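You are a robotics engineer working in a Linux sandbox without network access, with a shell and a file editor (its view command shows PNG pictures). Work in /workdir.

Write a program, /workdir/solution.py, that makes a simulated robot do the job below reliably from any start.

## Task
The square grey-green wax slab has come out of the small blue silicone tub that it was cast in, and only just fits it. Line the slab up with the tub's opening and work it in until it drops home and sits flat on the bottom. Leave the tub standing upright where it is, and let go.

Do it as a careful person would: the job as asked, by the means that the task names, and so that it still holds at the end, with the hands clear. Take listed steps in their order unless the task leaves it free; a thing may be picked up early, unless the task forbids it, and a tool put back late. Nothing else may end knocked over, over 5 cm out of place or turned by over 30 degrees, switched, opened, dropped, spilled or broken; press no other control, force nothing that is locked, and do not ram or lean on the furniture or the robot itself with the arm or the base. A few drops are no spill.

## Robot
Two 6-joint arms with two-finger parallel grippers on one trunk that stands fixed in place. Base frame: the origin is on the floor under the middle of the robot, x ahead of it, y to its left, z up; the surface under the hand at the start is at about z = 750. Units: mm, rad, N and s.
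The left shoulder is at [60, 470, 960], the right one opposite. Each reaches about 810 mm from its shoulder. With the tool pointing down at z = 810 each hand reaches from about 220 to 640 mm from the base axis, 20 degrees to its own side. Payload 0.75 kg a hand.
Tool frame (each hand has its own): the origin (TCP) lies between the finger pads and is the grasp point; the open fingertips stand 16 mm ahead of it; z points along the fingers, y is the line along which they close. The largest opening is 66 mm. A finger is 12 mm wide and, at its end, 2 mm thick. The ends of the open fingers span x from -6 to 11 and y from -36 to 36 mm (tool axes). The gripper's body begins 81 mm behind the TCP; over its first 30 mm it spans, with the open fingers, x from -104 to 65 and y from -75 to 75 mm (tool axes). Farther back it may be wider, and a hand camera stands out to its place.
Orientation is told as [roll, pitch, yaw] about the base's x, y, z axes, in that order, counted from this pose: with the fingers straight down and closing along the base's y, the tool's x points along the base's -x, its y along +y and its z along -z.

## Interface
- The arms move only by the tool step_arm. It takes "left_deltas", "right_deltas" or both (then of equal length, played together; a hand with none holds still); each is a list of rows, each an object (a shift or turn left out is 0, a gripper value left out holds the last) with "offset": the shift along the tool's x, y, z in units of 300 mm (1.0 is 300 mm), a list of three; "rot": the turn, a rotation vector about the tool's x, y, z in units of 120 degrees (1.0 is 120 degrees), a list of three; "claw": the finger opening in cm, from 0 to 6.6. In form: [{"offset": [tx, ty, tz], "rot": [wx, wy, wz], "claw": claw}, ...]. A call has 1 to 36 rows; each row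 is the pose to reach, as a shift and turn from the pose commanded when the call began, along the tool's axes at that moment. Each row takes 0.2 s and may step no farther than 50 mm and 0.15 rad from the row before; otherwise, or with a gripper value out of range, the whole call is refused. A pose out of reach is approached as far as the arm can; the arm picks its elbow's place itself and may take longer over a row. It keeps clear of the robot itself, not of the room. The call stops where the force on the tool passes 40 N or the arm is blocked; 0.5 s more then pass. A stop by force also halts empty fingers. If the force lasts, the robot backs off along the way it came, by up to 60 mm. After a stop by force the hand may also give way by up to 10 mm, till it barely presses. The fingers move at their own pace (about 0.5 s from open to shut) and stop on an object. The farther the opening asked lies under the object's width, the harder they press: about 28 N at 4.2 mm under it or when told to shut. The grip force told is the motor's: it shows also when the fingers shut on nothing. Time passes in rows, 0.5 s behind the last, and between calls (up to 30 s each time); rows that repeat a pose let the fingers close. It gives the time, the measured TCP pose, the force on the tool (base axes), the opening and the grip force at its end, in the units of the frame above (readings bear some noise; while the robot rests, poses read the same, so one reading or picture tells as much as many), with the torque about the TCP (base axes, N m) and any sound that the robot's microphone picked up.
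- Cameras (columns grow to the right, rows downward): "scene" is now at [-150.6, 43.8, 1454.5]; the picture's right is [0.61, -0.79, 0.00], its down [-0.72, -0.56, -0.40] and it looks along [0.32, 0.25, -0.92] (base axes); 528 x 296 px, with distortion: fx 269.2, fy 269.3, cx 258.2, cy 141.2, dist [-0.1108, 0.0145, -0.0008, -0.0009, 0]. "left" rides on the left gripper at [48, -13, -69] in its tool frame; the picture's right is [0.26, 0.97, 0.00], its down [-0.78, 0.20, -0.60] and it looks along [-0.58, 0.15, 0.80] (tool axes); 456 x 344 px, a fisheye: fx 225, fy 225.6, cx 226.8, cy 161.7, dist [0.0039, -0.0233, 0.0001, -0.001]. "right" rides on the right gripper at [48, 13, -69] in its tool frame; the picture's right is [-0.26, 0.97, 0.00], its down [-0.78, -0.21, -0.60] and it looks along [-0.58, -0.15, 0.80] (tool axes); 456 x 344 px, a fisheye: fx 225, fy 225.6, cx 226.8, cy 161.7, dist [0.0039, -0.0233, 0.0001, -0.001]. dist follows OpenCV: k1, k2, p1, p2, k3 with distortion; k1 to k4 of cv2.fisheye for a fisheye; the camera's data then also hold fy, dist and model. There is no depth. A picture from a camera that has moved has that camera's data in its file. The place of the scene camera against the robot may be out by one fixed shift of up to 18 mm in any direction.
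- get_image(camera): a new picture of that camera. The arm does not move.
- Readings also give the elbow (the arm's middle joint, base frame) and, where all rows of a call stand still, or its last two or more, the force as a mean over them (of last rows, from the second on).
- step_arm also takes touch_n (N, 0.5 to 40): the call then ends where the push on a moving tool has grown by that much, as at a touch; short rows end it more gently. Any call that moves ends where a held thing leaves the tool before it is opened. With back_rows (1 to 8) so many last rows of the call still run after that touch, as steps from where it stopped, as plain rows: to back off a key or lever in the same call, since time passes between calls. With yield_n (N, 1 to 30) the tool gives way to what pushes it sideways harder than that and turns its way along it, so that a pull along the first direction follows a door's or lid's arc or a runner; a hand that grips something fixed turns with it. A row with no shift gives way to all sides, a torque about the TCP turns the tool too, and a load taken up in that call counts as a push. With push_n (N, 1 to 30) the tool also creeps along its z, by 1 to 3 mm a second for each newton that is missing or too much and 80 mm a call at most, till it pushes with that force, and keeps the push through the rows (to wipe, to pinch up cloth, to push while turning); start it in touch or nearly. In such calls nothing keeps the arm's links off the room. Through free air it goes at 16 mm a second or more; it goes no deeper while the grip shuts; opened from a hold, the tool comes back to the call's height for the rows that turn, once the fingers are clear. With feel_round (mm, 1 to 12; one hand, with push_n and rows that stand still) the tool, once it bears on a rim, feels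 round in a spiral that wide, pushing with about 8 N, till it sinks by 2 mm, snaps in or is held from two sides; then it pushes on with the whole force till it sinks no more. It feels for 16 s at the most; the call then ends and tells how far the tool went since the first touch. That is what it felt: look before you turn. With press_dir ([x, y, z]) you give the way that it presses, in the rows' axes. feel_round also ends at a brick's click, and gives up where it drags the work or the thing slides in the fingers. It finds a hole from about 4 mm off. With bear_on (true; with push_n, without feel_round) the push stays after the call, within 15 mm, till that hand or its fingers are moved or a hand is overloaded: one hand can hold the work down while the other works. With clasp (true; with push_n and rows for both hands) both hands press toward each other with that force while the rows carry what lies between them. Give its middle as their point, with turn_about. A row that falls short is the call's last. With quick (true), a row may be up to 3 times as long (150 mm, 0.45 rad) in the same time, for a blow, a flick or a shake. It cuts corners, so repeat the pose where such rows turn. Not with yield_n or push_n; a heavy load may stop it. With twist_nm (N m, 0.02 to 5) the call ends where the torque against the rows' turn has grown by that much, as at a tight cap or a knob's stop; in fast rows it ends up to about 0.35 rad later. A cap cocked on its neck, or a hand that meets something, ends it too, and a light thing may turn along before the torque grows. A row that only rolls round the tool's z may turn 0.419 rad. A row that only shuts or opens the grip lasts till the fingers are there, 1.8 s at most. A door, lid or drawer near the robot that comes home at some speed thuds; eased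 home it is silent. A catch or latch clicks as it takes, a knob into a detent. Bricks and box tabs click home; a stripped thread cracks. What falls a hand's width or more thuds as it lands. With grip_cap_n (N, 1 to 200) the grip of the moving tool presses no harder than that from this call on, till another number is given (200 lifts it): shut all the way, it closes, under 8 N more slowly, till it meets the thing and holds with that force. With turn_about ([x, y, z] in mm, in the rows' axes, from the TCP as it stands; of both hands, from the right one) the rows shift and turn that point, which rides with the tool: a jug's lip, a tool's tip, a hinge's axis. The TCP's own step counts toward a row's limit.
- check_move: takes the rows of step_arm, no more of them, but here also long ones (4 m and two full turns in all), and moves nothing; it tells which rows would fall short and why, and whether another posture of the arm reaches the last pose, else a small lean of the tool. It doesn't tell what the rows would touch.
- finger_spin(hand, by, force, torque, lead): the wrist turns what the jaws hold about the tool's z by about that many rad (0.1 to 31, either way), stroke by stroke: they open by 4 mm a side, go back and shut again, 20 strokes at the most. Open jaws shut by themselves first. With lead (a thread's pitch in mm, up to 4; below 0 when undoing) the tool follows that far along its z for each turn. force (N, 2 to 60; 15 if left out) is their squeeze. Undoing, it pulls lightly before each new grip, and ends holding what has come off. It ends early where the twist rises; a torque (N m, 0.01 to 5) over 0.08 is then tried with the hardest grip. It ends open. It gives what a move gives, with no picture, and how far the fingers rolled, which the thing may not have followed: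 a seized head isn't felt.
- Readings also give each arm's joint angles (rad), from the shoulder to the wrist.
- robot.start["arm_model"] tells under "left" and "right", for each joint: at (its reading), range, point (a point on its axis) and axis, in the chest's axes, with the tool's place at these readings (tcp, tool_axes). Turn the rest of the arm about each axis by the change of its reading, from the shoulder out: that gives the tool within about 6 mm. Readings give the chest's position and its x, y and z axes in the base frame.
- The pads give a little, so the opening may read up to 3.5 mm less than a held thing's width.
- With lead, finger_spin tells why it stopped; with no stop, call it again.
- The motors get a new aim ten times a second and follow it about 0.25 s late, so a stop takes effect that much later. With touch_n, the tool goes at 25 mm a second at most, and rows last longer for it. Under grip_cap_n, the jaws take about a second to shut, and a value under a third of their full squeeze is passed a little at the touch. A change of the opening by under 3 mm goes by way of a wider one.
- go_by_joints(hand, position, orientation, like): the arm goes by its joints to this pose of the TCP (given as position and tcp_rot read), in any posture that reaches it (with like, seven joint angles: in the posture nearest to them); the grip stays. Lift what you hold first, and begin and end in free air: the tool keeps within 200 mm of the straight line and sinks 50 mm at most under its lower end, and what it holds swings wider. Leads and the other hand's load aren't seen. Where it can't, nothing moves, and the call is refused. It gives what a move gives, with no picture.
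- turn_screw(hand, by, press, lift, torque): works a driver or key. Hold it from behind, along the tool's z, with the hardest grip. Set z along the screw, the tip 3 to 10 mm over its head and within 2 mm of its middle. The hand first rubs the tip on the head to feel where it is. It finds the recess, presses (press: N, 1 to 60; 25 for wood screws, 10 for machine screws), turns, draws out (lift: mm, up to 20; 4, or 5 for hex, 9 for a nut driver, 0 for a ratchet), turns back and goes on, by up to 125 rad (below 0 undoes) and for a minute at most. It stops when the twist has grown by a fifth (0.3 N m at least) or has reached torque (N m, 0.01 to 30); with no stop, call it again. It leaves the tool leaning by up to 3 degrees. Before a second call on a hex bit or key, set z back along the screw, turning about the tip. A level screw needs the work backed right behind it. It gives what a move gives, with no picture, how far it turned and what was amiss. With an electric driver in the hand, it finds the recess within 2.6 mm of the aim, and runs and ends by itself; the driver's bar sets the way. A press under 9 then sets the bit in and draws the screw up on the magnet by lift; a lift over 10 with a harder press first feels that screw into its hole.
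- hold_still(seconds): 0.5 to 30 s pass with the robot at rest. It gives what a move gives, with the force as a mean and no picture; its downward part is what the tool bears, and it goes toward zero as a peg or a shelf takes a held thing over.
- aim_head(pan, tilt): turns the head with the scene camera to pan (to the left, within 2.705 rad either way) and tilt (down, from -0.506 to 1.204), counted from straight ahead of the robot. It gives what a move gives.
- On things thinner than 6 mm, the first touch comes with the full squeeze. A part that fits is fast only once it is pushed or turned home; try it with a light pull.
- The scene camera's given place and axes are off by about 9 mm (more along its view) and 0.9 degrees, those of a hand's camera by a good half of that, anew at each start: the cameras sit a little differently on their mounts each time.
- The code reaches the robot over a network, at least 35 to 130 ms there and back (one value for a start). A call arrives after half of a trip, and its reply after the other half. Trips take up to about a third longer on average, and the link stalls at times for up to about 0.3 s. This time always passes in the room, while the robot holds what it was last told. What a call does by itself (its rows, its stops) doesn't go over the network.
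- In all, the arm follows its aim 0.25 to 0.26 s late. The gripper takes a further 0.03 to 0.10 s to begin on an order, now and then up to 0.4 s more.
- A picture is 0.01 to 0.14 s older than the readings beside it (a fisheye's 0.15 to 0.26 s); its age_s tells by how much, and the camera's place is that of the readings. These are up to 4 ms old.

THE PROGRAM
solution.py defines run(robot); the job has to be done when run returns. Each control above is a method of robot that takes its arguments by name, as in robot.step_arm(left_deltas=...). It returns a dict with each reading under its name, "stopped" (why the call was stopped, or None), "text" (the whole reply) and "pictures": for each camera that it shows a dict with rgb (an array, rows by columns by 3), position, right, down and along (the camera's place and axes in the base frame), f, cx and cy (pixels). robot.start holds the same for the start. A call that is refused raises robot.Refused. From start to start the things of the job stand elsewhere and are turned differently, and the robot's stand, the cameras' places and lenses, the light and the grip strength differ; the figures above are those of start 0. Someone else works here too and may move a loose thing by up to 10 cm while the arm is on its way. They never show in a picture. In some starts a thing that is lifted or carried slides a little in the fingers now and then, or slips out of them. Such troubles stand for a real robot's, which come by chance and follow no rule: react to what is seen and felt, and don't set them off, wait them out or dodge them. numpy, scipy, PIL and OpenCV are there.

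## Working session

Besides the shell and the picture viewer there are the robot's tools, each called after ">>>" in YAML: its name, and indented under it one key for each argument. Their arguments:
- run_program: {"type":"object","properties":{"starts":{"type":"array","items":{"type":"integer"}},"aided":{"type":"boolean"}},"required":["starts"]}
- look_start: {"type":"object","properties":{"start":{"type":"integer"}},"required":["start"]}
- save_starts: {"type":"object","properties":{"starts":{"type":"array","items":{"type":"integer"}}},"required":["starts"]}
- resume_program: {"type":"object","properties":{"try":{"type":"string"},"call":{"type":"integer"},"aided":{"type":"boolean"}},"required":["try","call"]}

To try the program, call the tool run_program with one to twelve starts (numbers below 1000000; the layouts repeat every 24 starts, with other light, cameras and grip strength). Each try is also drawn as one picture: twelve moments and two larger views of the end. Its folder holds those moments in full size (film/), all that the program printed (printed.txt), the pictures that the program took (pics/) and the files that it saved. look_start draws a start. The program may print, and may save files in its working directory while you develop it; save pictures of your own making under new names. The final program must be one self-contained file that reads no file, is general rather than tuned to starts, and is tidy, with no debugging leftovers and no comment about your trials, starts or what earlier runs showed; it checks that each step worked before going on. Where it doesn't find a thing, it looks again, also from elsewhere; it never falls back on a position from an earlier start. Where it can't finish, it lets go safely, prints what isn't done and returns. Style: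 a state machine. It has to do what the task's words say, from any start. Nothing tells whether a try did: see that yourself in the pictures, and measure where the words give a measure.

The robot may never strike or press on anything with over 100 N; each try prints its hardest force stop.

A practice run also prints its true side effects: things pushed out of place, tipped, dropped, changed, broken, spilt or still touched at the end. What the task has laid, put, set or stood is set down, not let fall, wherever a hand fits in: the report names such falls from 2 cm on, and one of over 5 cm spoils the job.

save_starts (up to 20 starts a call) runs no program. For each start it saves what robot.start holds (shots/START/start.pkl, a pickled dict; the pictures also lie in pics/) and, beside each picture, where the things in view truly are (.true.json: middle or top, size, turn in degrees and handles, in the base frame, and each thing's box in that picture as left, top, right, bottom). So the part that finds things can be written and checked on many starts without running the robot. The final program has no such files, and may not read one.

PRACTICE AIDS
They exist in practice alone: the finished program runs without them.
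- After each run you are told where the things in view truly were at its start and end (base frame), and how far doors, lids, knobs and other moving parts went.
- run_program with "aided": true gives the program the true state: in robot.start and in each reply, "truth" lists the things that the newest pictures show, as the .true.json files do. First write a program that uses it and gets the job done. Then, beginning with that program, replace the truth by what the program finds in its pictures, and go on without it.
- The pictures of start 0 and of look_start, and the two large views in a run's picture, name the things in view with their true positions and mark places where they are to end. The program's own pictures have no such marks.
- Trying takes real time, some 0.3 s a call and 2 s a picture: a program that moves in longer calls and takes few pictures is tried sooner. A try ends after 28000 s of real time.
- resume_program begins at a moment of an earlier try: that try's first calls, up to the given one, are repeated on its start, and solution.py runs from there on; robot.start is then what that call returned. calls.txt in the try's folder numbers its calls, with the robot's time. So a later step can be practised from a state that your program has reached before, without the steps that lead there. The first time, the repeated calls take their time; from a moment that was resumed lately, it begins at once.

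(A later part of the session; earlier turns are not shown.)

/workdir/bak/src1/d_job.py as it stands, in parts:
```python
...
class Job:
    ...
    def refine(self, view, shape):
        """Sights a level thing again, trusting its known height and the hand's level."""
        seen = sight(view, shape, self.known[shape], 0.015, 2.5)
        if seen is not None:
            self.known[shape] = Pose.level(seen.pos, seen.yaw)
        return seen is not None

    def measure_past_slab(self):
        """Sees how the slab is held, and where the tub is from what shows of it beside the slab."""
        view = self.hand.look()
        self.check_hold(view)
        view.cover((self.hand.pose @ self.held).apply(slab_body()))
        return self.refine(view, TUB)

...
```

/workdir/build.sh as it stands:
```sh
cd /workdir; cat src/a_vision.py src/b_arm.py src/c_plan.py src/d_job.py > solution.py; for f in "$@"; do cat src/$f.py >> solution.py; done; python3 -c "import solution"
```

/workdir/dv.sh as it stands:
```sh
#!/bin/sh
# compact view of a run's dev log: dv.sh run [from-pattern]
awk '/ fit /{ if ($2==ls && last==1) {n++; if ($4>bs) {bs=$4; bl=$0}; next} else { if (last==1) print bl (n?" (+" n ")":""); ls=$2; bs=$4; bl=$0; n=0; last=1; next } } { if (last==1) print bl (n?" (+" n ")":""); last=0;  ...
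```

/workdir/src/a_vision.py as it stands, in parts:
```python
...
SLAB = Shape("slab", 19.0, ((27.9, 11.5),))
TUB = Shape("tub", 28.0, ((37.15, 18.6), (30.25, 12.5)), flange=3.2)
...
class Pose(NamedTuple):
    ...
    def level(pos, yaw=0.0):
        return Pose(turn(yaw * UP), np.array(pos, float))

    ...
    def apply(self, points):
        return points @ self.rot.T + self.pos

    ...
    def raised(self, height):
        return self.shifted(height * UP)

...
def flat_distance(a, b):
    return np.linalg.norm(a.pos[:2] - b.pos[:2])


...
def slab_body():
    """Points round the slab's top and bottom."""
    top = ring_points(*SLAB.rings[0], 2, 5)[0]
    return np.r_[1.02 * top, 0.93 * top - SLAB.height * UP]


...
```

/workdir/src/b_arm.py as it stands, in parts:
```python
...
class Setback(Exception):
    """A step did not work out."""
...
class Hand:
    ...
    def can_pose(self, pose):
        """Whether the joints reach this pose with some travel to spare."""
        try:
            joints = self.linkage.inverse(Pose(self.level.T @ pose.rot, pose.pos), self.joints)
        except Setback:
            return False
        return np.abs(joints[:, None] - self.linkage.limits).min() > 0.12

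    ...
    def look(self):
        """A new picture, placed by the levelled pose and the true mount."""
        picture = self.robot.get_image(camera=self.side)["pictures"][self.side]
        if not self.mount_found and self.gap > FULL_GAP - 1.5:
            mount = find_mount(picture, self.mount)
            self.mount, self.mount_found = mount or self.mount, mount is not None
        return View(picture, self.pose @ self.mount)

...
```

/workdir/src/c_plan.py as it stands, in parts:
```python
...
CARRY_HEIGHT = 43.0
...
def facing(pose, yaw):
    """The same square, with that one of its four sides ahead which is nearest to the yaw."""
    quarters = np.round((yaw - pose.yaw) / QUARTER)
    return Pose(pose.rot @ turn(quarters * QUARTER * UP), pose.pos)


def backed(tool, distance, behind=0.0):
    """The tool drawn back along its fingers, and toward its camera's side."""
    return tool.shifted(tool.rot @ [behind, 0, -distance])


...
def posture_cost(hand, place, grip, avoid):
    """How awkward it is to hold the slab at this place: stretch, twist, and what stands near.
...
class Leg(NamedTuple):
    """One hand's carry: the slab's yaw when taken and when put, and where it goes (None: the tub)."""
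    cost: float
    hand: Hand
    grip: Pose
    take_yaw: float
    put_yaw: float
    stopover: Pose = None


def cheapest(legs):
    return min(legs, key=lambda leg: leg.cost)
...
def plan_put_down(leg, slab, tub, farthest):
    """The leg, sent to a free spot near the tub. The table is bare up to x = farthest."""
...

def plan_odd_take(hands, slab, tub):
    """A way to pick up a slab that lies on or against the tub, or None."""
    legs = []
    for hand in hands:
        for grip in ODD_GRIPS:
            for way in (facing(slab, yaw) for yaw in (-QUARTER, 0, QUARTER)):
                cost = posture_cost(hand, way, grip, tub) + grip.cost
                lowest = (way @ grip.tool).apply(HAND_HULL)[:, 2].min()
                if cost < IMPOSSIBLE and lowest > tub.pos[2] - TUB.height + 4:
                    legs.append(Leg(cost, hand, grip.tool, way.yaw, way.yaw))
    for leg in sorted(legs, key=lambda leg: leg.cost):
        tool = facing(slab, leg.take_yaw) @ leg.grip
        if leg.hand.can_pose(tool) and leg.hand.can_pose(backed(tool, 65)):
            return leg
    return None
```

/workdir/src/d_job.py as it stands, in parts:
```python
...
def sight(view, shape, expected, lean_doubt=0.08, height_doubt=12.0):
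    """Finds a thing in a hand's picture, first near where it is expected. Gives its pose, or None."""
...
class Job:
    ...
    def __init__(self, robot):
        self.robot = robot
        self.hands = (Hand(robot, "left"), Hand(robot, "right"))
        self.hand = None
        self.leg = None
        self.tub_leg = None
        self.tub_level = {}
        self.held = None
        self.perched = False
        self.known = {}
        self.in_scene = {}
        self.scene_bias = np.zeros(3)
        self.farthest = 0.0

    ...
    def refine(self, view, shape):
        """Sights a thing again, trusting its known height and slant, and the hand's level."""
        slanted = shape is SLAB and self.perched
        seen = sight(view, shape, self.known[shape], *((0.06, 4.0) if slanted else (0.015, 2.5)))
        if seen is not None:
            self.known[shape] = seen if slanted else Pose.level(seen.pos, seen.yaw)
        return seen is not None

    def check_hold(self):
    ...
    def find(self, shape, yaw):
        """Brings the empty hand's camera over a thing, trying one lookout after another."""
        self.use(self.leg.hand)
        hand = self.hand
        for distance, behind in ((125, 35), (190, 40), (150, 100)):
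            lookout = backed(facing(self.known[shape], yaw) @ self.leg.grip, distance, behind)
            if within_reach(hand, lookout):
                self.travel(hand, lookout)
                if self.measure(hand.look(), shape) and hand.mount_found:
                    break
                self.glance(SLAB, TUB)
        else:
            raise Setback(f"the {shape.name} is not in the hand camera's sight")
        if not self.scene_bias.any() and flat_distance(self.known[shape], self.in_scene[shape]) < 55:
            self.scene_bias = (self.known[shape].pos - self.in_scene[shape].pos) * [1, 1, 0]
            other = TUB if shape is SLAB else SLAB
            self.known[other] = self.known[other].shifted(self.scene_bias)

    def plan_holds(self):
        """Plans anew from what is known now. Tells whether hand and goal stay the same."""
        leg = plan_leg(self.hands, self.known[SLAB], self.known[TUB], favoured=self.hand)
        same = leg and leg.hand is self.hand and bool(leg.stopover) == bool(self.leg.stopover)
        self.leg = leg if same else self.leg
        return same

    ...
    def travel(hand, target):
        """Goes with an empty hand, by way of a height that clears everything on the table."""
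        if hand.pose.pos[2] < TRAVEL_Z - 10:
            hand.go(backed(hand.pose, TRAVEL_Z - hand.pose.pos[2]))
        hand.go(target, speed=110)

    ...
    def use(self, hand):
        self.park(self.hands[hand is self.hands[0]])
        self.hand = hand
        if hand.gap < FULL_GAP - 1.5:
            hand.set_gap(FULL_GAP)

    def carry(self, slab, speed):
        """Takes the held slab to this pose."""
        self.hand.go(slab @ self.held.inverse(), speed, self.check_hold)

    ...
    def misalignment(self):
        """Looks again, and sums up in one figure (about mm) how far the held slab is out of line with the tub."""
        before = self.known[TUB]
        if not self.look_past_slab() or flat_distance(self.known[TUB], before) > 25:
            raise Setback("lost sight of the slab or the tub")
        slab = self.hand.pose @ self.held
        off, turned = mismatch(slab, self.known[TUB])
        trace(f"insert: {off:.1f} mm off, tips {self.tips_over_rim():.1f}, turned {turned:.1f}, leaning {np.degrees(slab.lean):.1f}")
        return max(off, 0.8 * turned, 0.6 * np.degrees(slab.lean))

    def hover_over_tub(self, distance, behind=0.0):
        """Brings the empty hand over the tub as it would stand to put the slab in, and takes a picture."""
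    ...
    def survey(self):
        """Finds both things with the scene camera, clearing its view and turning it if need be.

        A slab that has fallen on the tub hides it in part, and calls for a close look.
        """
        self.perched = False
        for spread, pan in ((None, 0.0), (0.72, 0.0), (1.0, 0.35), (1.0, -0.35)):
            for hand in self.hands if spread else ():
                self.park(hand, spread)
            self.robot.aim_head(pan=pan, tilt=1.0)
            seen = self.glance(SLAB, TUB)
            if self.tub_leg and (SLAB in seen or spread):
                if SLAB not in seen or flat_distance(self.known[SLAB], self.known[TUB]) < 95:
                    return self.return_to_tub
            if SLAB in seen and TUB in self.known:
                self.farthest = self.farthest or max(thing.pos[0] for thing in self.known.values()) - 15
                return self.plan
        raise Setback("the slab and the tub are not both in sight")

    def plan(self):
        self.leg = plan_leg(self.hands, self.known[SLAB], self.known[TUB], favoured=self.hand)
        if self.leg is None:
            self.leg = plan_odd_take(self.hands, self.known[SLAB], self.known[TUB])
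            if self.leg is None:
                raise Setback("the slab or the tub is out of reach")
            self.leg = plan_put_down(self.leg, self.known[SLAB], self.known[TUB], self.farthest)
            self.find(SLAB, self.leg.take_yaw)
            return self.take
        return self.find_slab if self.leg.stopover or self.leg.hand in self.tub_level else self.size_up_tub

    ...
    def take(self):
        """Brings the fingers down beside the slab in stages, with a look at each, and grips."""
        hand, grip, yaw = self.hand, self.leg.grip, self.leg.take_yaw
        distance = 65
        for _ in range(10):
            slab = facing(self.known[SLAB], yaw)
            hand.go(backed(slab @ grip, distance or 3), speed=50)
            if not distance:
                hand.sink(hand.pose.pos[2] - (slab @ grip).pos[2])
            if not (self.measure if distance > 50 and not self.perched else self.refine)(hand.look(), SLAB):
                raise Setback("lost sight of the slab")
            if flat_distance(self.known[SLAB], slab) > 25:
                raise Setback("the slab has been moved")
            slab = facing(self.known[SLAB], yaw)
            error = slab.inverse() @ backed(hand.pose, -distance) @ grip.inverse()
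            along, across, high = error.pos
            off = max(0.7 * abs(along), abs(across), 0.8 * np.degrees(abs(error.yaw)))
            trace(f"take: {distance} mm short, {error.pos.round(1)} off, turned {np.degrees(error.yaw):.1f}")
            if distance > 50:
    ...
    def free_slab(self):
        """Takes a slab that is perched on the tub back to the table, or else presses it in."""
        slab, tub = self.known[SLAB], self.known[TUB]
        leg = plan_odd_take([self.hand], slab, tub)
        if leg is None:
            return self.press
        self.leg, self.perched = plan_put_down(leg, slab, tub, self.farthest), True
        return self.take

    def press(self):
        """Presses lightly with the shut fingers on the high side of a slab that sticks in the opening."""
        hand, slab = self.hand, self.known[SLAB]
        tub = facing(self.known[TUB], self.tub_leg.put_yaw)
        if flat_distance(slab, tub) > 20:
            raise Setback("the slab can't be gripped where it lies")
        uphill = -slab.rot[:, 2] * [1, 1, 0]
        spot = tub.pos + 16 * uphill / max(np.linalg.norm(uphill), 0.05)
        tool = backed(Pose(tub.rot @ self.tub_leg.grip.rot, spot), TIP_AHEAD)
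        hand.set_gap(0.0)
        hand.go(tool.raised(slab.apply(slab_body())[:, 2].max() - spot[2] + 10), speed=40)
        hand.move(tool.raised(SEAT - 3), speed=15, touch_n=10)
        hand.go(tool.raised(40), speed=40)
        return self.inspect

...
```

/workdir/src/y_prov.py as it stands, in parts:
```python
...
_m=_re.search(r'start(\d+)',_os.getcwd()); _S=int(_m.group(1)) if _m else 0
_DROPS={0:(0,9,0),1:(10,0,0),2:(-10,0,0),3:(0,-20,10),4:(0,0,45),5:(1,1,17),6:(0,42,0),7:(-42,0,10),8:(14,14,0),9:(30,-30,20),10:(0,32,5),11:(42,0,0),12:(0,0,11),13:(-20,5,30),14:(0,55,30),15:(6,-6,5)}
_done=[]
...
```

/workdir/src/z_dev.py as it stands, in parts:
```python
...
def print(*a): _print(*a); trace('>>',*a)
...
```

```bash
cd /workdir; ./dv.sh runs/014_start273635 | sed -n '/== recover/,$p' | grep -v " move " | cut -c1-120 | head -42; ./dv.sh runs/014_start254442 | sed -n '/== inspect/,$p' | cut -c1-120 | head -8; python3 ins.py runs/014_start254442 runs/014_start273635 runs/014_start264028 runs/014_start261637 | cut -c1-150
```

```text
== recover right pitch16 relay=False
== survey right pitch16 relay=False
#30 pic scene slab [435.0, -52.0, 759.0] y11.0 t0  tub [427.0, -118.0, 764.0] y-11.0 t0
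glance slab 0.78 [456. -48. 769.]
glance tub 0.76 [ 442. -118.  778.]
== return_to_tub right pitch16 relay=False
== inspect right pitch16 relay=False
#34 pic right slab [435.0, -52.0, 759.0] y11.0 t0  tub [427.0, -118.0, 764.0] y-11.0 t0
fit slab share 0.88 [438.9 -52.3 767.7] yaw13.0 lean0.4 (+52)
fit tub share 0.96 [ 432.1 -119.4  777.9] yaw80.9 lean0.1
inspect: depth -10.2 off 67.5 lean 0.4 turned 22.1
== plan right pitch16 relay=False
== find_slab right pitch8 relay=False
>> find_slab: the slab is not in the hand camera's sight
== recover right pitch8 relay=False
== survey right pitch8 relay=False
#38 pic scene slab [435.0, -52.0, 759.0] y11.0 t0  tub [427.0, -118.0, 764.0] y-11.0 t0
glance slab 0.79 [454. -48. 769.]
glance tub 0.76 [ 442. -118.  778.]
== return_to_tub right pitch8 relay=False
== inspect right pitch8 relay=False
#41 pic right slab [435.0, -52.0, 759.0] y11.0 t0  tub [427.0, -118.0, 764.0] y-11.0 t0
fit slab share 0.88 [438.7 -52.6 767.9] yaw13.1 lean0.4 (+52)
fit tub share 0.98 [ 432.  -119.6  778. ] yaw80.7 lean0.1
inspect: depth -10.1 off 67.4 lean 0.4 turned 22.4
== plan right pitch8 relay=False
== find_slab right pitch8 relay=False
>> find_slab: the slab is not in the hand camera's sight
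== recover right pitch8 relay=False
== survey right pitch8 relay=False
#45 pic scene slab [435.0, -52.0, 759.0] y11.0 t0  tub [427.0, -118.0, 764.0] y-11.0 t0
glance slab 0.78 [454. -48. 769.]
glance tub 0.76 [ 442. -118.  778.]
== return_to_tub right pitch8 relay=False
== inspect right pitch8 relay=False
#48 pic right slab [435.0, -52.0, 759.0] y11.0 t0  tub [427.0, -118.0, 764.0] y-11.0 t0
fit slab share 0.88 [438.8 -52.4 767.8] yaw-167.0 lean0.3 (+52)
fit tub share 0.98 [ 432.  -119.4  777.8] yaw80.5 lean0.1
inspect: depth -10.0 off 67.4 lean 0.3 turned 22.5
== plan right pitch8 relay=False
== find_slab right pitch8 relay=False
>> find_slab: the slab is not in the hand camera's sight
== inspect right pitch16 relay=False
#34 t69.4 move right [393. -70. 849.] err [ 0.5 -1.2 -0.3] [-0.1 -0.1 -0. ] F[0.0, -0.3, 6.0] gap66.2
#35 pic right slab [395.0, -19.0, 772.0] y10.0 t38  tub [415.0, -75.0, 764.0] y-85.0 t0
fit slab share 1.00 [390.6  -5.6 779.9] yaw11.7 lean37.3 (+52)
fit tub share 0.92 [412.6 -67.2 778.7] yaw7.3 lean0.2
inspect: depth 1.1 off 65.4 lean 37.3 turned 4.4
== free_slab right pitch16 relay=False
== press right pitch16 relay=False
014_start254442 35 slab 1.0 [390.6  -5.6 779.9] lean 37.3 [([395.0, -19.0, 772.0], 38)]
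014_start254442 35 tub 0.92 [412.6 -67.2 778.7] lean 0.2 [([415.0, -75.0, 764.0], 0)]
014_start273635 34 slab 0.88 [438.9 -52.3 767.7] lean 0.4 [([435.0, -52.0, 759.0], 0)]
014_start273635 34 tub 0.96 [ 432.1 -119.4  777.9] lean 0.1 [([427.0, -118.0, 764.0], 0)]
014_start264028 35 slab 0.87 [263.4  35.7 797.6] lean 0.9 [([254.0, 36.0, 787.0], 0)]
014_start264028 35 tub 1.0 [243.4  10.4 779.8] lean 0.3 [([235.0, 10.0, 764.0], 0)]
014_start261637 33 slab 0.9 [ 448.  -101.9  798.7] lean 0.2 [([440.0, -91.0, 787.0], 0)]
014_start261637 33 tub 0.95 [434.9 -59.6 780.2] lean 0.2 [([427.0, -49.0, 764.0], 0)]
```

View /workdir/m.png

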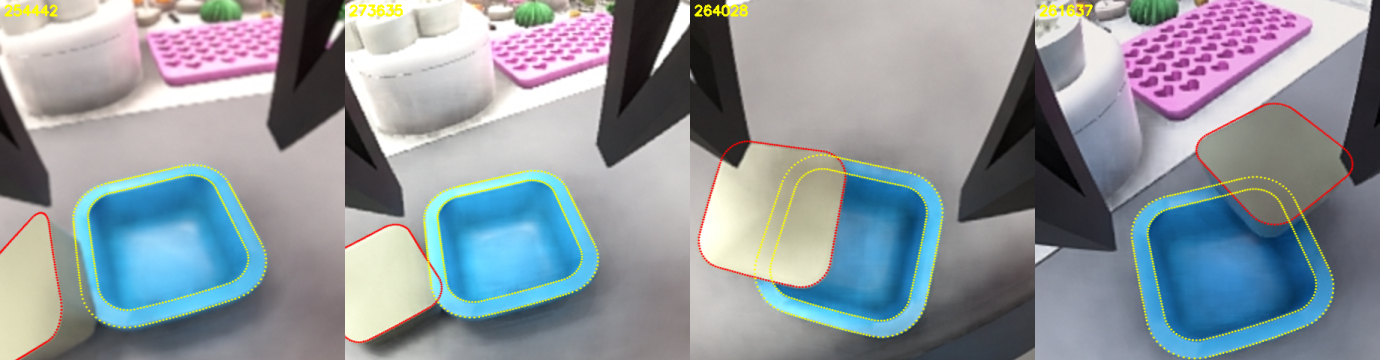

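```bash
cd /workdir; python3 - <<'E'
p='/workdir/src/d_job.py'; s=open(p).read()
def rep(a,b):
    global s
    assert s.count(a)==1,(s.count(a),a); s=s.replace(a,b)
rep('''        """Sights a thing again, trusting its known height and slant, and the hand's level."""
        slanted = shape is SLAB and self.perched
        seen = sight(view, shape, self.known[shape], *((0.06, 4.0) if slanted else (0.015, 2.5)))
        if seen is not None:
            self.known[shape] = seen if slanted else Pose.level(seen.pos, seen.yaw)
        return seen is not None
''','''        """Sights a level thing again, trusting its known height and the hand's level."""
        seen = sight(view, shape, self.known[shape], 0.015, 2.5)
        if seen is not None:
            self.known[shape] = Pose.level(seen.pos, seen.yaw)
        return seen is not None

    def follow(self, view, shape):
        """Sights a thing again that need not be level."""
        seen = sight(view, shape, self.known[shape], 0.1, 8.0)
        self.known[shape] = seen or self.known[shape]
        return seen is not None
''')
rep("        self.perched = False\n        self.known = {}","        self.known = {}")
rep("        self.perched = False\n        for spread","        for spread")
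rep("((125, 35), (190, 40), (150, 100)):","((125, 35), (190, 40), (150, 100), (110, 5), (80, 0)):")
rep('''            self.leg = plan_odd_take(self.hands, self.known[SLAB], self.known[TUB])
            if self.leg is None:
                raise Setback("the slab or the tub is out of reach")
            self.leg = plan_put_down(self.leg, self.known[SLAB], self.known[TUB], self.farthest)
            self.find(SLAB, self.leg.take_yaw)
            return self.take
''','''            if self.tangled():
                return self.free_slab
            raise Setback("the slab or the tub is out of reach")
''')
rep("if SLAB not in seen or flat_distance(self.known[SLAB], self.known[TUB]) < 95:","if SLAB not in seen or self.tangled():")
rep('''    def plan_holds(self):''','''    def tangled(self):
        return flat_distance(self.known[SLAB], self.known[TUB]) < 95

    def plan_holds(self):''')
rep('''            if not (self.measure if distance > 50 and not self.perched else self.refine)(hand.look(), SLAB):
''','''            locate = self.follow if self.leg.perched else self.measure if distance > 50 else self.refine
            if not locate(hand.look(), SLAB):
''')
rep('''        slab = self.hand.pose @ self.held
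        lowest = slab.apply(slab_body())[:, 2].min()
        rise = max(self.known[TUB].pos[2] + 8 - lowest, 5) if self.perched else CARRY_HEIGHT
        self.perched = False
        self.carry(slab.raised(rise), speed=45)
''','''        self.carry((self.hand.pose @ self.held).raised(self.leg.rise), speed=45)
''')
rep('''        leg = plan_odd_take([self.hand], slab, tub)
        if leg is None:
            return self.press
        self.leg, self.perched = plan_put_down(leg, slab, tub, self.farthest), True
        return self.take
''','''        leg = plan_odd_take(self.hands, slab, tub, favoured=self.hand)
        if leg is not None:
            self.leg = plan_put_down(leg, slab, tub, self.farthest)
            self.use(leg.hand)
            self.travel(leg.hand, backed(facing(slab, leg.take_yaw) @ leg.grip, 80))
            return self.take
        if flat_distance(slab, tub) < 20:
            return self.press
        raise Setback("the slab can't be gripped where it lies")
''')
rep('''        if flat_distance(slab, tub) > 20:
            raise Setback("the slab can't be gripped where it lies")
''','')
open(p,'w').write(s)

p='/workdir/src/c_plan.py'; s=open(p).read()
rep('''    stopover: Pose = None
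''','''    stopover: Pose = None
    rise: float = CARRY_HEIGHT
    perched: bool = False
''')
rep('''def plan_odd_take(hands, slab, tub):
    """A way to pick up a slab that lies on or against the tub, or None."""
    legs = []
''','''def plan_odd_take(hands, slab, tub, favoured):
    """A way to pick up a slab that lies on or against the tub, or None."""
    legs, rise = [], max(tub.pos[2] + 8 - slab.apply(slab_body())[:, 2].min(), 5)
''')
rep("posture_cost(hand, way, grip, tub) + grip.cost\n","posture_cost(hand, way, grip, tub) + grip.cost + 6 * (hand is not favoured)\n")
rep("legs.append(Leg(cost, hand, grip.tool, way.yaw, way.yaw))","legs.append(Leg(cost, hand, grip.tool, way.yaw, way.yaw, rise=rise, perched=True))")
rep("leg.hand.can_pose(backed(tool, 65))","leg.hand.can_pose(backed(tool, 80))")
open(p,'w').write(s)

p='/workdir/src/y_prov.py'; s=open(p).read()
rep("15:(6,-6,5)}","15:(6,-6,5),16:(0,9,0),17:(-9,0,3),18:(0,-42,0)}")
s+='''
_pot=plan_odd_take; _n=[]
def plan_odd_take(*a,**k):
    _n.append(1)
    return None if _S//2400-100 in(16,17) and len(_n)<2 else _pot(*a,**k)
'''
open(p,'w').write(s)
E
sh build.sh y_prov z_dev
python3 -c "
for k,l in ((16,15),(20,7),(21,0),(22,14),(24,1),(26,12)): print((100+k)*2400+l+24,end=', ')"
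```

```text
278439, 288031, 290424, 292838, 297625, 302436, 
```

>>> run_program:
  starts: [254442,273635,278439,288031,290424,292838,297625,302436]
  aided: true

```text
start 254442: the program ran to its end; ended at 75 s after 35 calls; force stops 0; side effects: none; picture: runs/015_start254442/film.png
truly, at the start (base frame, mm): grey-green wax slab middle [356.0, 36.0, 759.0], turned 61.0 degrees; blue tub top [415.0, -75.0, 754.0], turned -85.0 degrees; blue silicone tub middle [415.0, -75.0, 764.0], turned -85.0 degrees; seven-cup succulent mould middle [611.0, -13.0, 836.0], turned -80.0 degrees; pink heart mould middle [634.0, -191.0, 756.0], turned -87.0 degrees; tool case lid middle [673.0, -25.0, 815.0], turned to -0.0 degrees (shut 0.0, open 100.0); flat daisy mould middle [623.0, -411.0, 755.0], turned -77.0 degrees; lime wax heart middle [726.0, -283.0, 810.0], turned 159.0 degrees; white tool case middle [673.0, -25.0, 778.0], turned -90.0 degrees; ochre wax heart middle [716.0, -252.0, 754.0], turned 110.0 degrees; rose-shaped wax succulent middle [701.0, -318.0, 759.0], turned -90.0 degrees; green wax cactus middle [728.0, -195.0, 764.0], turned -82.0 degrees; small flower mould middle [584.0, -483.0, 756.0], turned -65.0 degrees; pointed wax succulent middle [702.0, -349.0, 758.0], turned -90.0 degrees; tulip glass of lime hearts middle [736.0, -289.0, 777.0], turned -39.0 degrees; orange daisy glass candle middle [761.0, -244.0, 771.0], turned -90.0 degrees
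truly, at the end (base frame, mm): grey-green wax slab middle [410.0, -26.0, 774.0], turned 5.0 degrees; blue tub top [415.0, -75.0, 754.0], turned -85.0 degrees; blue silicone tub middle [415.0, -75.0, 764.0], turned -85.0 degrees; seven-cup succulent mould middle [611.0, -13.0, 836.0], turned -80.0 degrees; pink heart mould middle [634.0, -191.0, 756.0], turned -87.0 degrees; tool case lid middle [673.0, -25.0, 815.0], turned to -0.0 degrees (shut 0.0, open 100.0); white tool case middle [673.0, -25.0, 778.0], turned -90.0 degrees; green wax cactus middle [728.0, -195.0, 764.0], turned -82.0 degrees; round candle glass middle [610.0, 310.0, 773.0], turned -90.0 degrees; plain white heart tealight middle [749.0, -104.0, 764.0], turned -90.0 degrees; brown mailer box middle [602.0, 450.0, 763.0], turned -88.0 degrees; kitchen scale middle [675.0, 175.0, 759.0], turned -90.0 degrees; plain white heart tealight middle [776.0, -164.0, 764.0], turned -90.0 degrees; tulip glass of lime hearts middle [736.0, -289.0, 777.0], turned -39.0 degrees; orange daisy glass candle middle [761.0, -244.0, 771.0], turned -90.0 degrees; orange daisy heart tealight middle [794.0, -130.0, 764.0], turned -90.0 degrees
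truly, parts that move: tool case lid turns from 0 (shut) to 100 (open) degrees: -0 at the start, -0 to -0 on the way, -0 at the end; heat dial turns from 0 (shut) to 252 (open) degrees: 0 at the start, 0 to 0 on the way, 0 at the end
find_tub: the slab is not between the fingers
Traceback (most recent call last):
  File "solution.py", line 1267, in run
    try: Job(_Spy(robot)).run()
         ~~~~~~~~~~~~~~~~~~~~^^
  File "solution.py", line 803, in run
    state = state()
  File "solution.py", line 1261, in g
    trace('==',n,*([f'{self.leg.hand.side} pitch{np.degrees(-np.arcsin(self.leg.grip.rot[2,0])):.0f} relay={self.leg.stopover is not None}'] if self.leg else []), *([f'held {_f(Pose(FINGERS_DOWN,np.zeros(3))@self.held)}'] if self.held else [])); return f(self)
                                                                                                                                                                                                                                                             ~^^^^^^
  File "solution.py", line 1124, in free_slab
    leg = plan_odd_take(self.hands, slab, tub, favoured=self.hand)
  File "solution.py", line 1215, in plan_odd_take
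    _n.append(1)
    ^^^^^^^^^
AttributeError: 'str' object has no attribute 'append'

start 273635: the program ran to its end; ended at 126 s after 60 calls; force stops 0; side effects: none; picture: runs/015_start273635/film.png
truly, at the start (base frame, mm): grey-green wax slab middle [355.0, 54.0, 759.0], turned 6.0 degrees; blue tub top [427.0, -118.0, 754.0], turned -11.0 degrees; blue silicone tub middle [427.0, -118.0, 764.0], turned -11.0 degrees; seven-cup succulent mould middle [611.0, -113.0, 836.0], turned -80.0 degrees; kitchen scale tare button middle [589.0, 20.0, 769.0], slid to -0.0 (shut 0.0, open 2.0); tool case lid middle [673.0, -125.0, 815.0], turned to -0.0 degrees (shut 0.0, open 100.0); round candle glass middle [610.0, 210.0, 773.0], turned -90.0 degrees; pink heart mould middle [634.0, -291.0, 756.0], turned -87.0 degrees; white tool case middle [673.0, -125.0, 778.0], turned -90.0 degrees; kitchen scale middle [675.0, 75.0, 759.0], turned -90.0 degrees; tabbed wick middle [650.0, 265.0, 785.0], turned -90.0 degrees; brown mailer box middle [602.0, 350.0, 763.0], turned -88.0 degrees; green wax cactus middle [728.0, -295.0, 764.0], turned -82.0 degrees; round candle glass middle [700.0, 215.0, 773.0], turned -90.0 degrees; plain white heart tealight middle [749.0, -204.0, 764.0], turned -90.0 degrees
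truly, at the end (base frame, mm): grey-green wax slab middle [426.0, -120.0, 763.0], turned 80.0 degrees; blue tub top [426.0, -120.0, 754.0], turned -10.0 degrees; blue silicone tub middle [426.0, -120.0, 764.0], turned -10.0 degrees; brown mailer box middle [602.0, 350.0, 763.0], turned -88.0 degrees; round candle glass middle [610.0, 210.0, 773.0], turned -90.0 degrees; pink heart mould middle [634.0, -291.0, 756.0], turned -87.0 degrees; seven-cup succulent mould middle [611.0, -113.0, 836.0], turned -80.0 degrees; tabbed wick middle [650.0, 265.0, 785.0], turned -90.0 degrees; flat daisy mould middle [623.0, -511.0, 755.0], turned -77.0 degrees; ink pad middle [650.0, 495.0, 758.0], turned -90.0 degrees; small flower mould middle [584.0, -583.0, 756.0], turned -65.0 degrees
truly, parts that move: kitchen scale tare button slides from 0 (shut) to 2 (open) mm: -0 at the start, -0 to -0 on the way, -0 at the end; tool case lid turns from 0 (shut) to 100 (open) degrees: -0 at the start, -0 to -0 on the way, -0 at the end
find_tub: the slab is not between the fingers
Done: the slab sits flat on the bottom of the upright tub, and the hands are clear.

start 278439: the program ran to its end; ended at 60 s after 33 calls; force stops 0; side effects: none; picture: runs/015_start278439/film.png
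truly, at the start (base frame, mm): grey-green wax slab middle [364.0, 174.0, 759.0], turned -171.0 degrees; blue tub top [358.0, 55.0, 754.0], turned 3.0 degrees; blue silicone tub middle [358.0, 55.0, 764.0], turned 3.0 degrees; kitchen scale tare button middle [589.0, 120.0, 769.0], slid to -0.0 (shut 0.0, open 2.0); round candle glass middle [610.0, 310.0, 773.0], turned -90.0 degrees; seven-cup succulent mould middle [611.0, -13.0, 836.0], turned -80.0 degrees; brown mailer box middle [602.0, 450.0, 763.0], turned -88.0 degrees; kitchen scale middle [675.0, 175.0, 759.0], turned -90.0 degrees
truly, at the end (base frame, mm): grey-green wax slab middle [359.0, 61.0, 774.0], turned -178.0 degrees; blue tub top [358.0, 55.0, 754.0], turned 3.0 degrees; blue silicone tub middle [358.0, 55.0, 764.0], turned 3.0 degrees; kitchen scale tare button middle [589.0, 120.0, 769.0], slid to -0.0 (shut 0.0, open 2.0); seven-cup succulent mould middle [611.0, -13.0, 836.0], turned -80.0 degrees; tool case lid middle [673.0, -25.0, 815.0], turned to -0.0 degrees (shut 0.0, open 100.0); white tool case middle [673.0, -25.0, 778.0], turned -90.0 degrees; kitchen scale middle [675.0, 175.0, 759.0], turned -90.0 degrees; round candle glass middle [610.0, 310.0, 773.0], turned -90.0 degrees; small flower mould middle [584.0, -483.0, 756.0], turned -65.0 degrees; pink heart mould middle [634.0, -191.0, 756.0], turned -87.0 degrees; flat daisy mould middle [623.0, -411.0, 755.0], turned -77.0 degrees; cactus mould middle [588.0, -538.0, 769.0], turned -90.0 degrees; plain white heart tealight middle [749.0, -104.0, 764.0], turned -90.0 degrees; round candle glass middle [700.0, 315.0, 773.0], turned -90.0 degrees
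truly, parts that move: kitchen scale tare button slides from 0 (shut) to 2 (open) mm: -0 at the start, -0 to -0 on the way, -0 at the end; tool case lid turns from 0 (shut) to 100 (open) degrees: -0 at the start, -0 to -0 on the way, -0 at the end; heat dial turns from 0 (shut) to 252 (open) degrees: 0 at the start, 0 to 0 on the way, 0 at the end
find_tub: the slab is not between the fingers
Traceback (most recent call last):
  File "solution.py", line 1267, in run
    try: Job(_Spy(robot)).run()
         ~~~~~~~~~~~~~~~~~~~~^^
  File "solution.py", line 803, in run
    state = state()
  File "solution.py", line 1261, in g
    trace('==',n,*([f'{self.leg.hand.side} pitch{np.degrees(-np.arcsin(self.leg.grip.rot[2,0])):.0f} relay={self.leg.stopover is not None}'] if self.leg else []), *([f'held {_f(Pose(FINGERS_DOWN,np.zeros(3))@self.held)}'] if self.held else [])); return f(self)
                                                                                                                                                                                                                                                             ~^^^^^^
  File "solution.py", line 1124, in free_slab
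    leg = plan_odd_take(self.hands, slab, tub, favoured=self.hand)
  File "solution.py", line 1215, in plan_odd_take
    _n.append(1)
    ^^^^^^^^^
AttributeError: 'str' object has no attribute 'append'

start 288031: the program ran to its end; ended at 65 s after 36 calls; force stops 0; side effects: none; picture: runs/015_start288031/film.png
truly, at the start (base frame, mm): grey-green wax slab middle [372.0, 51.0, 759.0], turned 32.0 degrees; blue tub top [338.0, -160.0, 754.0], turned -164.0 degrees; blue silicone tub middle [338.0, -160.0, 764.0], turned -164.0 degrees; seven-cup succulent mould middle [611.0, -113.0, 836.0], turned -80.0 degrees; pink heart mould middle [634.0, -291.0, 756.0], turned -87.0 degrees; tool case lid middle [673.0, -125.0, 815.0], turned to -0.0 degrees (shut 0.0, open 100.0); white tool case middle [673.0, -125.0, 778.0], turned -90.0 degrees; lime wax heart middle [726.0, -383.0, 810.0], turned 159.0 degrees; green wax cactus middle [728.0, -295.0, 764.0], turned -82.0 degrees; rose-shaped wax succulent middle [701.0, -418.0, 759.0], turned -90.0 degrees; plain white heart tealight middle [749.0, -203.0, 764.0], turned -90.0 degrees; tulip glass of lime hearts middle [736.0, -389.0, 777.0], turned -39.0 degrees; flat daisy mould middle [623.0, -511.0, 755.0], turned -77.0 degrees; orange daisy glass candle middle [761.0, -344.0, 771.0], turned -90.0 degrees; pointed wax succulent middle [702.0, -449.0, 758.0], turned -90.0 degrees; plain white heart tealight middle [776.0, -264.0, 764.0], turned -90.0 degrees
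truly, at the end (base frame, mm): grey-green wax slab middle [338.0, -160.0, 763.0], turned 16.0 degrees; blue tub top [338.0, -160.0, 754.0], turned -164.0 degrees; blue silicone tub middle [338.0, -160.0, 764.0], turned -164.0 degrees; brown mailer box middle [602.0, 350.0, 763.0], turned -88.0 degrees; round candle glass middle [610.0, 210.0, 773.0], turned -90.0 degrees; pink heart mould middle [634.0, -291.0, 756.0], turned -87.0 degrees; seven-cup succulent mould middle [611.0, -113.0, 836.0], turned -80.0 degrees; ink pad middle [650.0, 495.0, 758.0], turned -90.0 degrees; flat daisy mould middle [623.0, -511.0, 755.0], turned -77.0 degrees; small flower mould middle [585.0, -583.0, 756.0], turned -65.0 degrees; rubber stamp middle [710.0, 350.0, 789.0], turned -85.0 degrees
truly, parts that move: tool case lid turns from 0 (shut) to 100 (open) degrees: -0 at the start, -0 to -0 on the way, -0 at the end; kitchen scale tare button slides from 0 (shut) to 2 (open) mm: -0 at the start, -0 to -0 on the way, -0 at the end
Done: the slab sits flat on the bottom of the upright tub, and the hands are clear.

start 290424: the program ran to its end; ended at 68 s after 38 calls; force stops 0; side effects: none; picture: runs/015_start290424/film.png
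truly, at the start (base frame, mm): grey-green wax slab middle [252.0, 229.0, 759.0], turned 100.0 degrees; blue tub top [361.0, 18.0, 754.0], turned 80.0 degrees; blue silicone tub middle [361.0, 18.0, 764.0], turned 80.0 degrees; seven-cup succulent mould middle [511.0, -13.0, 836.0], turned -80.0 degrees; round candle glass middle [510.0, 310.0, 773.0], turned -90.0 degrees; tabbed wick middle [550.0, 365.0, 785.0], turned -90.0 degrees; brown mailer box middle [502.0, 450.0, 763.0], turned -88.0 degrees; tool case lid middle [573.0, -25.0, 815.0], turned to -0.0 degrees (shut 0.0, open 100.0); round candle glass middle [600.0, 315.0, 773.0], turned -90.0 degrees; white tool case middle [573.0, -25.0, 778.0], turned -90.0 degrees; tabbed wick middle [614.0, 389.0, 785.0], turned -90.0 degrees; kitchen scale middle [575.0, 175.0, 759.0], turned -90.0 degrees; pink heart mould middle [534.0, -191.0, 756.0], turned -87.0 degrees; rubber stamp middle [610.0, 450.0, 789.0], turned -85.0 degrees; ink pad middle [550.0, 595.0, 758.0], turned -90.0 degrees
truly, at the end (base frame, mm): grey-green wax slab middle [361.0, 19.0, 763.0], turned 80.0 degrees; blue tub top [361.0, 18.0, 754.0], turned 80.0 degrees; round candle glass middle [510.0, 310.0, 773.0], turned -90.0 degrees; brown mailer box middle [502.0, 450.0, 763.0], turned -88.0 degrees; small flower mould middle [484.0, -483.0, 756.0], turned -65.0 degrees; flat daisy mould middle [523.0, -411.0, 755.0], turned -77.0 degrees; tabbed wick middle [582.0, 377.0, 785.0], turned -90.0 degrees; cactus mould middle [488.0, -538.0, 769.0], turned -90.0 degrees; kitchen scale tare button middle [489.0, 120.0, 769.0], slid to -0.0 (shut 0.0, open 2.0); pink heart mould middle [534.0, -191.0, 756.0], turned -87.0 degrees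; round candle glass middle [600.0, 315.0, 773.0], turned -90.0 degrees; tabbed wick middle [614.0, 389.0, 785.0], turned -90.0 degrees; rose-shaped wax succulent middle [601.0, -318.0, 759.0], turned -90.0 degrees; pointed wax succulent middle [602.0, -349.0, 758.0], turned -90.0 degrees; lime wax heart middle [626.0, -283.0, 810.0], turned 159.0 degrees; lime wax heart middle [632.0, -296.0, 803.0], turned 77.0 degrees
truly, parts that move: tool case lid turns from 0 (shut) to 100 (open) degrees: -0 at the start, -0 to -0 on the way, -0 at the end; heat dial turns from 0 (shut) to 252 (open) degrees: 0 at the start, 0 to 0 on the way, 0 at the end; kitchen scale tare button slides from 0 (shut) to 2 (open) mm: -0 at the start, -0 to -0 on the way, -0 at the end
Done: the slab sits flat on the bottom of the upright tub, and the hands are clear.

start 292838: the program ran to its end; ended at 62 s after 37 calls; force stops 0; side effects: none; picture: runs/015_start292838/film.png
truly, at the start (base frame, mm): grey-green wax slab middle [377.0, -30.0, 759.0], turned 135.0 degrees; blue tub top [336.0, -127.0, 754.0], turned -64.0 degrees; kitchen scale tare button middle [539.0, 70.0, 769.0], slid to -0.0 (shut 0.0, open 2.0); seven-cup succulent mould middle [561.0, -63.0, 836.0], turned -80.0 degrees; blue silicone tub middle [336.0, -127.0, 764.0], turned -64.0 degrees; pink heart mould middle [584.0, -241.0, 756.0], turned -87.0 degrees; tool case lid middle [623.0, -75.0, 815.0], turned to -0.0 degrees (shut 0.0, open 100.0); round candle glass middle [560.0, 260.0, 773.0], turned -90.0 degrees; kitchen scale middle [625.0, 125.0, 759.0], turned -90.0 degrees; flat daisy mould middle [573.0, -461.0, 755.0], turned -77.0 degrees; white tool case middle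 [623.0, -75.0, 778.0], turned -90.0 degrees; lime wax heart middle [676.0, -333.0, 810.0], turned 159.0 degrees; small flower mould middle [534.0, -533.0, 756.0], turned -65.0 degrees; rose-shaped wax succulent middle [651.0, -368.0, 759.0], turned -90.0 degrees; ochre wax heart middle [666.0, -302.0, 754.0], turned 110.0 degrees; pointed wax succulent middle [652.0, -399.0, 758.0], turned -90.0 degrees
truly, at the end (base frame, mm): grey-green wax slab middle [336.0, -128.0, 763.0], turned 116.0 degrees; blue tub top [336.0, -127.0, 754.0], turned -64.0 degrees; blue silicone tub middle [336.0, -127.0, 764.0], turned -64.0 degrees; brown mailer box middle [552.0, 400.0, 763.0], turned -88.0 degrees; round candle glass middle [560.0, 260.0, 773.0], turned -90.0 degrees; flat daisy mould middle [573.0, -461.0, 755.0], turned -77.0 degrees; pink heart mould middle [584.0, -241.0, 756.0], turned -87.0 degrees; small flower mould middle [534.0, -533.0, 756.0], turned -65.0 degrees; cactus mould middle [537.0, -588.0, 769.0], turned -90.0 degrees; seven-cup succulent mould middle [561.0, -63.0, 836.0], turned -80.0 degrees; lime wax heart middle [676.0, -333.0, 810.0], turned 159.0 degrees; rose-shaped wax succulent middle [651.0, -368.0, 759.0], turned -90.0 degrees; ink pad middle [600.0, 545.0, 758.0], turned -90.0 degrees; pointed wax succulent middle [652.0, -399.0, 758.0], turned -90.0 degrees; kitchen scale tare button middle [539.0, 70.0, 769.0], slid to -0.0 (shut 0.0, open 2.0); tabbed wick middle [664.0, 339.0, 785.0], turned -90.0 degrees
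truly, parts that move: kitchen scale tare button slides from 0 (shut) to 2 (open) mm: -0 at the start, -0 to -0 on the way, -0 at the end; tool case lid turns from 0 (shut) to 100 (open) degrees: -0 at the start, -0 to -0 on the way, -0 at the end
Done: the slab sits flat on the bottom of the upright tub, and the hands are clear.

start 297625: the program ran to its end; ended at 58 s after 33 calls; force stops 0; side effects: none; picture: runs/015_start297625/film.png
truly, at the start (base frame, mm): grey-green wax slab middle [350.0, 35.0, 759.0], turned -100.0 degrees; blue tub top [367.0, -132.0, 754.0], turned -110.0 degrees; blue silicone tub middle [367.0, -132.0, 764.0], turned -110.0 degrees; seven-cup succulent mould middle [561.0, -113.0, 836.0], turned -80.0 degrees; pink heart mould middle [584.0, -291.0, 756.0], turned -87.0 degrees; tool case lid middle [623.0, -125.0, 815.0], turned to -0.0 degrees (shut 0.0, open 100.0); white tool case middle [623.0, -125.0, 778.0], turned -90.0 degrees; kitchen scale tare button middle [539.0, 20.0, 769.0], slid to -0.0 (shut 0.0, open 2.0); lime wax heart middle [676.0, -383.0, 810.0], turned 159.0 degrees; green wax cactus middle [678.0, -295.0, 764.0], turned -82.0 degrees; ochre wax heart middle [666.0, -352.0, 754.0], turned 110.0 degrees; round candle glass middle [560.0, 210.0, 773.0], turned -90.0 degrees; lime wax heart middle [696.0, -380.0, 808.0], turned 27.0 degrees; plain white heart tealight middle [699.0, -203.0, 764.0], turned -90.0 degrees; rose-shaped wax succulent middle [651.0, -418.0, 759.0], turned -90.0 degrees; tulip glass of lime hearts middle [686.0, -389.0, 777.0], turned -39.0 degrees
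truly, at the end (base frame, mm): grey-green wax slab middle [368.0, -132.0, 763.0], turned -110.0 degrees; blue tub top [367.0, -132.0, 754.0], turned -110.0 degrees; blue silicone tub middle [367.0, -132.0, 764.0], turned -110.0 degrees; brown mailer box middle [552.0, 350.0, 763.0], turned -88.0 degrees; round candle glass middle [560.0, 210.0, 773.0], turned -90.0 degrees; pink heart mould middle [584.0, -291.0, 756.0], turned -87.0 degrees; seven-cup succulent mould middle [561.0, -113.0, 836.0], turned -80.0 degrees; flat daisy mould middle [573.0, -511.0, 755.0], turned -77.0 degrees; ink pad middle [600.0, 495.0, 758.0], turned -90.0 degrees; small flower mould middle [535.0, -583.0, 756.0], turned -65.0 degrees; rubber stamp middle [660.0, 350.0, 789.0], turned -85.0 degrees; lime wax heart middle [676.0, -383.0, 810.0], turned 159.0 degrees; tool case lid middle [623.0, -125.0, 815.0], turned to -0.0 degrees (shut 0.0, open 100.0); rose-shaped wax succulent middle [651.0, -418.0, 759.0], turned -90.0 degrees; ochre wax heart middle [666.0, -352.0, 754.0], turned 110.0 degrees; round candle glass middle [650.0, 215.0, 773.0], turned -90.0 degrees
truly, parts that move: tool case lid turns from 0 (shut) to 100 (open) degrees: -0 at the start, -0 to -0 on the way, -0 at the end; kitchen scale tare button slides from 0 (shut) to 2 (open) mm: -0 at the start, -0 to -0 on the way, -0 at the end
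Done: the slab sits flat on the bottom of the upright tub, and the hands are clear.

start 302436: the program ran to its end; ended at 76 s after 38 calls; force stops 0; side effects: none; picture: runs/015_start302436/film.png
truly, at the start (base frame, mm): grey-green wax slab middle [241.0, 39.0, 759.0], turned 158.0 degrees; blue tub top [255.0, -82.0, 754.0], turned -47.0 degrees; seven-cup succulent mould middle [511.0, -13.0, 836.0], turned -80.0 degrees; kitchen scale tare button middle [489.0, 120.0, 769.0], slid to -0.0 (shut 0.0, open 2.0); blue silicone tub middle [255.0, -82.0, 764.0], turned -47.0 degrees; tool case lid middle [573.0, -25.0, 815.0], turned to -0.0 degrees (shut 0.0, open 100.0); pink heart mould middle [534.0, -191.0, 756.0], turned -87.0 degrees; white tool case middle [573.0, -25.0, 778.0], turned -90.0 degrees; kitchen scale middle [575.0, 175.0, 759.0], turned -90.0 degrees; lime wax heart middle [626.0, -283.0, 810.0], turned 159.0 degrees; round candle glass middle [510.0, 310.0, 773.0], turned -90.0 degrees; lime wax heart middle [646.0, -280.0, 808.0], turned 27.0 degrees; flat daisy mould middle [523.0, -411.0, 755.0], turned -77.0 degrees; sage wax heart middle [640.0, -332.0, 803.0], turned 99.0 degrees; rose-shaped wax succulent middle [601.0, -318.0, 759.0], turned -90.0 degrees; ochre wax heart middle [616.0, -252.0, 754.0], turned 110.0 degrees
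truly, at the end (base frame, mm): grey-green wax slab middle [257.0, -81.0, 763.0], turned -137.0 degrees; blue tub top [255.0, -82.0, 754.0], turned -47.0 degrees; round candle glass middle [510.0, 310.0, 773.0], turned -90.0 degrees; brown mailer box middle [502.0, 450.0, 763.0], turned -88.0 degrees; flat daisy mould middle [523.0, -411.0, 755.0], turned -77.0 degrees; small flower mould middle [485.0, -483.0, 756.0], turned -65.0 degrees; blue silicone tub middle [255.0, -82.0, 764.0], turned -47.0 degrees; cactus mould middle [488.0, -538.0, 769.0], turned -90.0 degrees; pink heart mould middle [534.0, -191.0, 756.0], turned -87.0 degrees; kitchen scale tare button middle [489.0, 120.0, 769.0], slid to -0.0 (shut 0.0, open 2.0); round candle glass middle [600.0, 315.0, 773.0], turned -90.0 degrees; rose-shaped wax succulent middle [601.0, -318.0, 759.0], turned -90.0 degrees; pointed wax succulent middle [602.0, -349.0, 758.0], turned -90.0 degrees; lime wax heart middle [626.0, -283.0, 810.0], turned 159.0 degrees; lime wax heart middle [632.0, -295.0, 803.0], turned 77.0 degrees; rubber stamp middle [610.0, 450.0, 789.0], turned -85.0 degrees
truly, parts that move: kitchen scale tare button slides from 0 (shut) to 2 (open) mm: -0 at the start, -0 to -0 on the way, -0 at the end; tool case lid turns from 0 (shut) to 100 (open) degrees: -0 at the start, -0 to -0 on the way, -0 at the end
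find_slab: the slab is not in the hand camera's sight
Done: the slab sits flat on the bottom of the upright tub, and the hands are clear.
```

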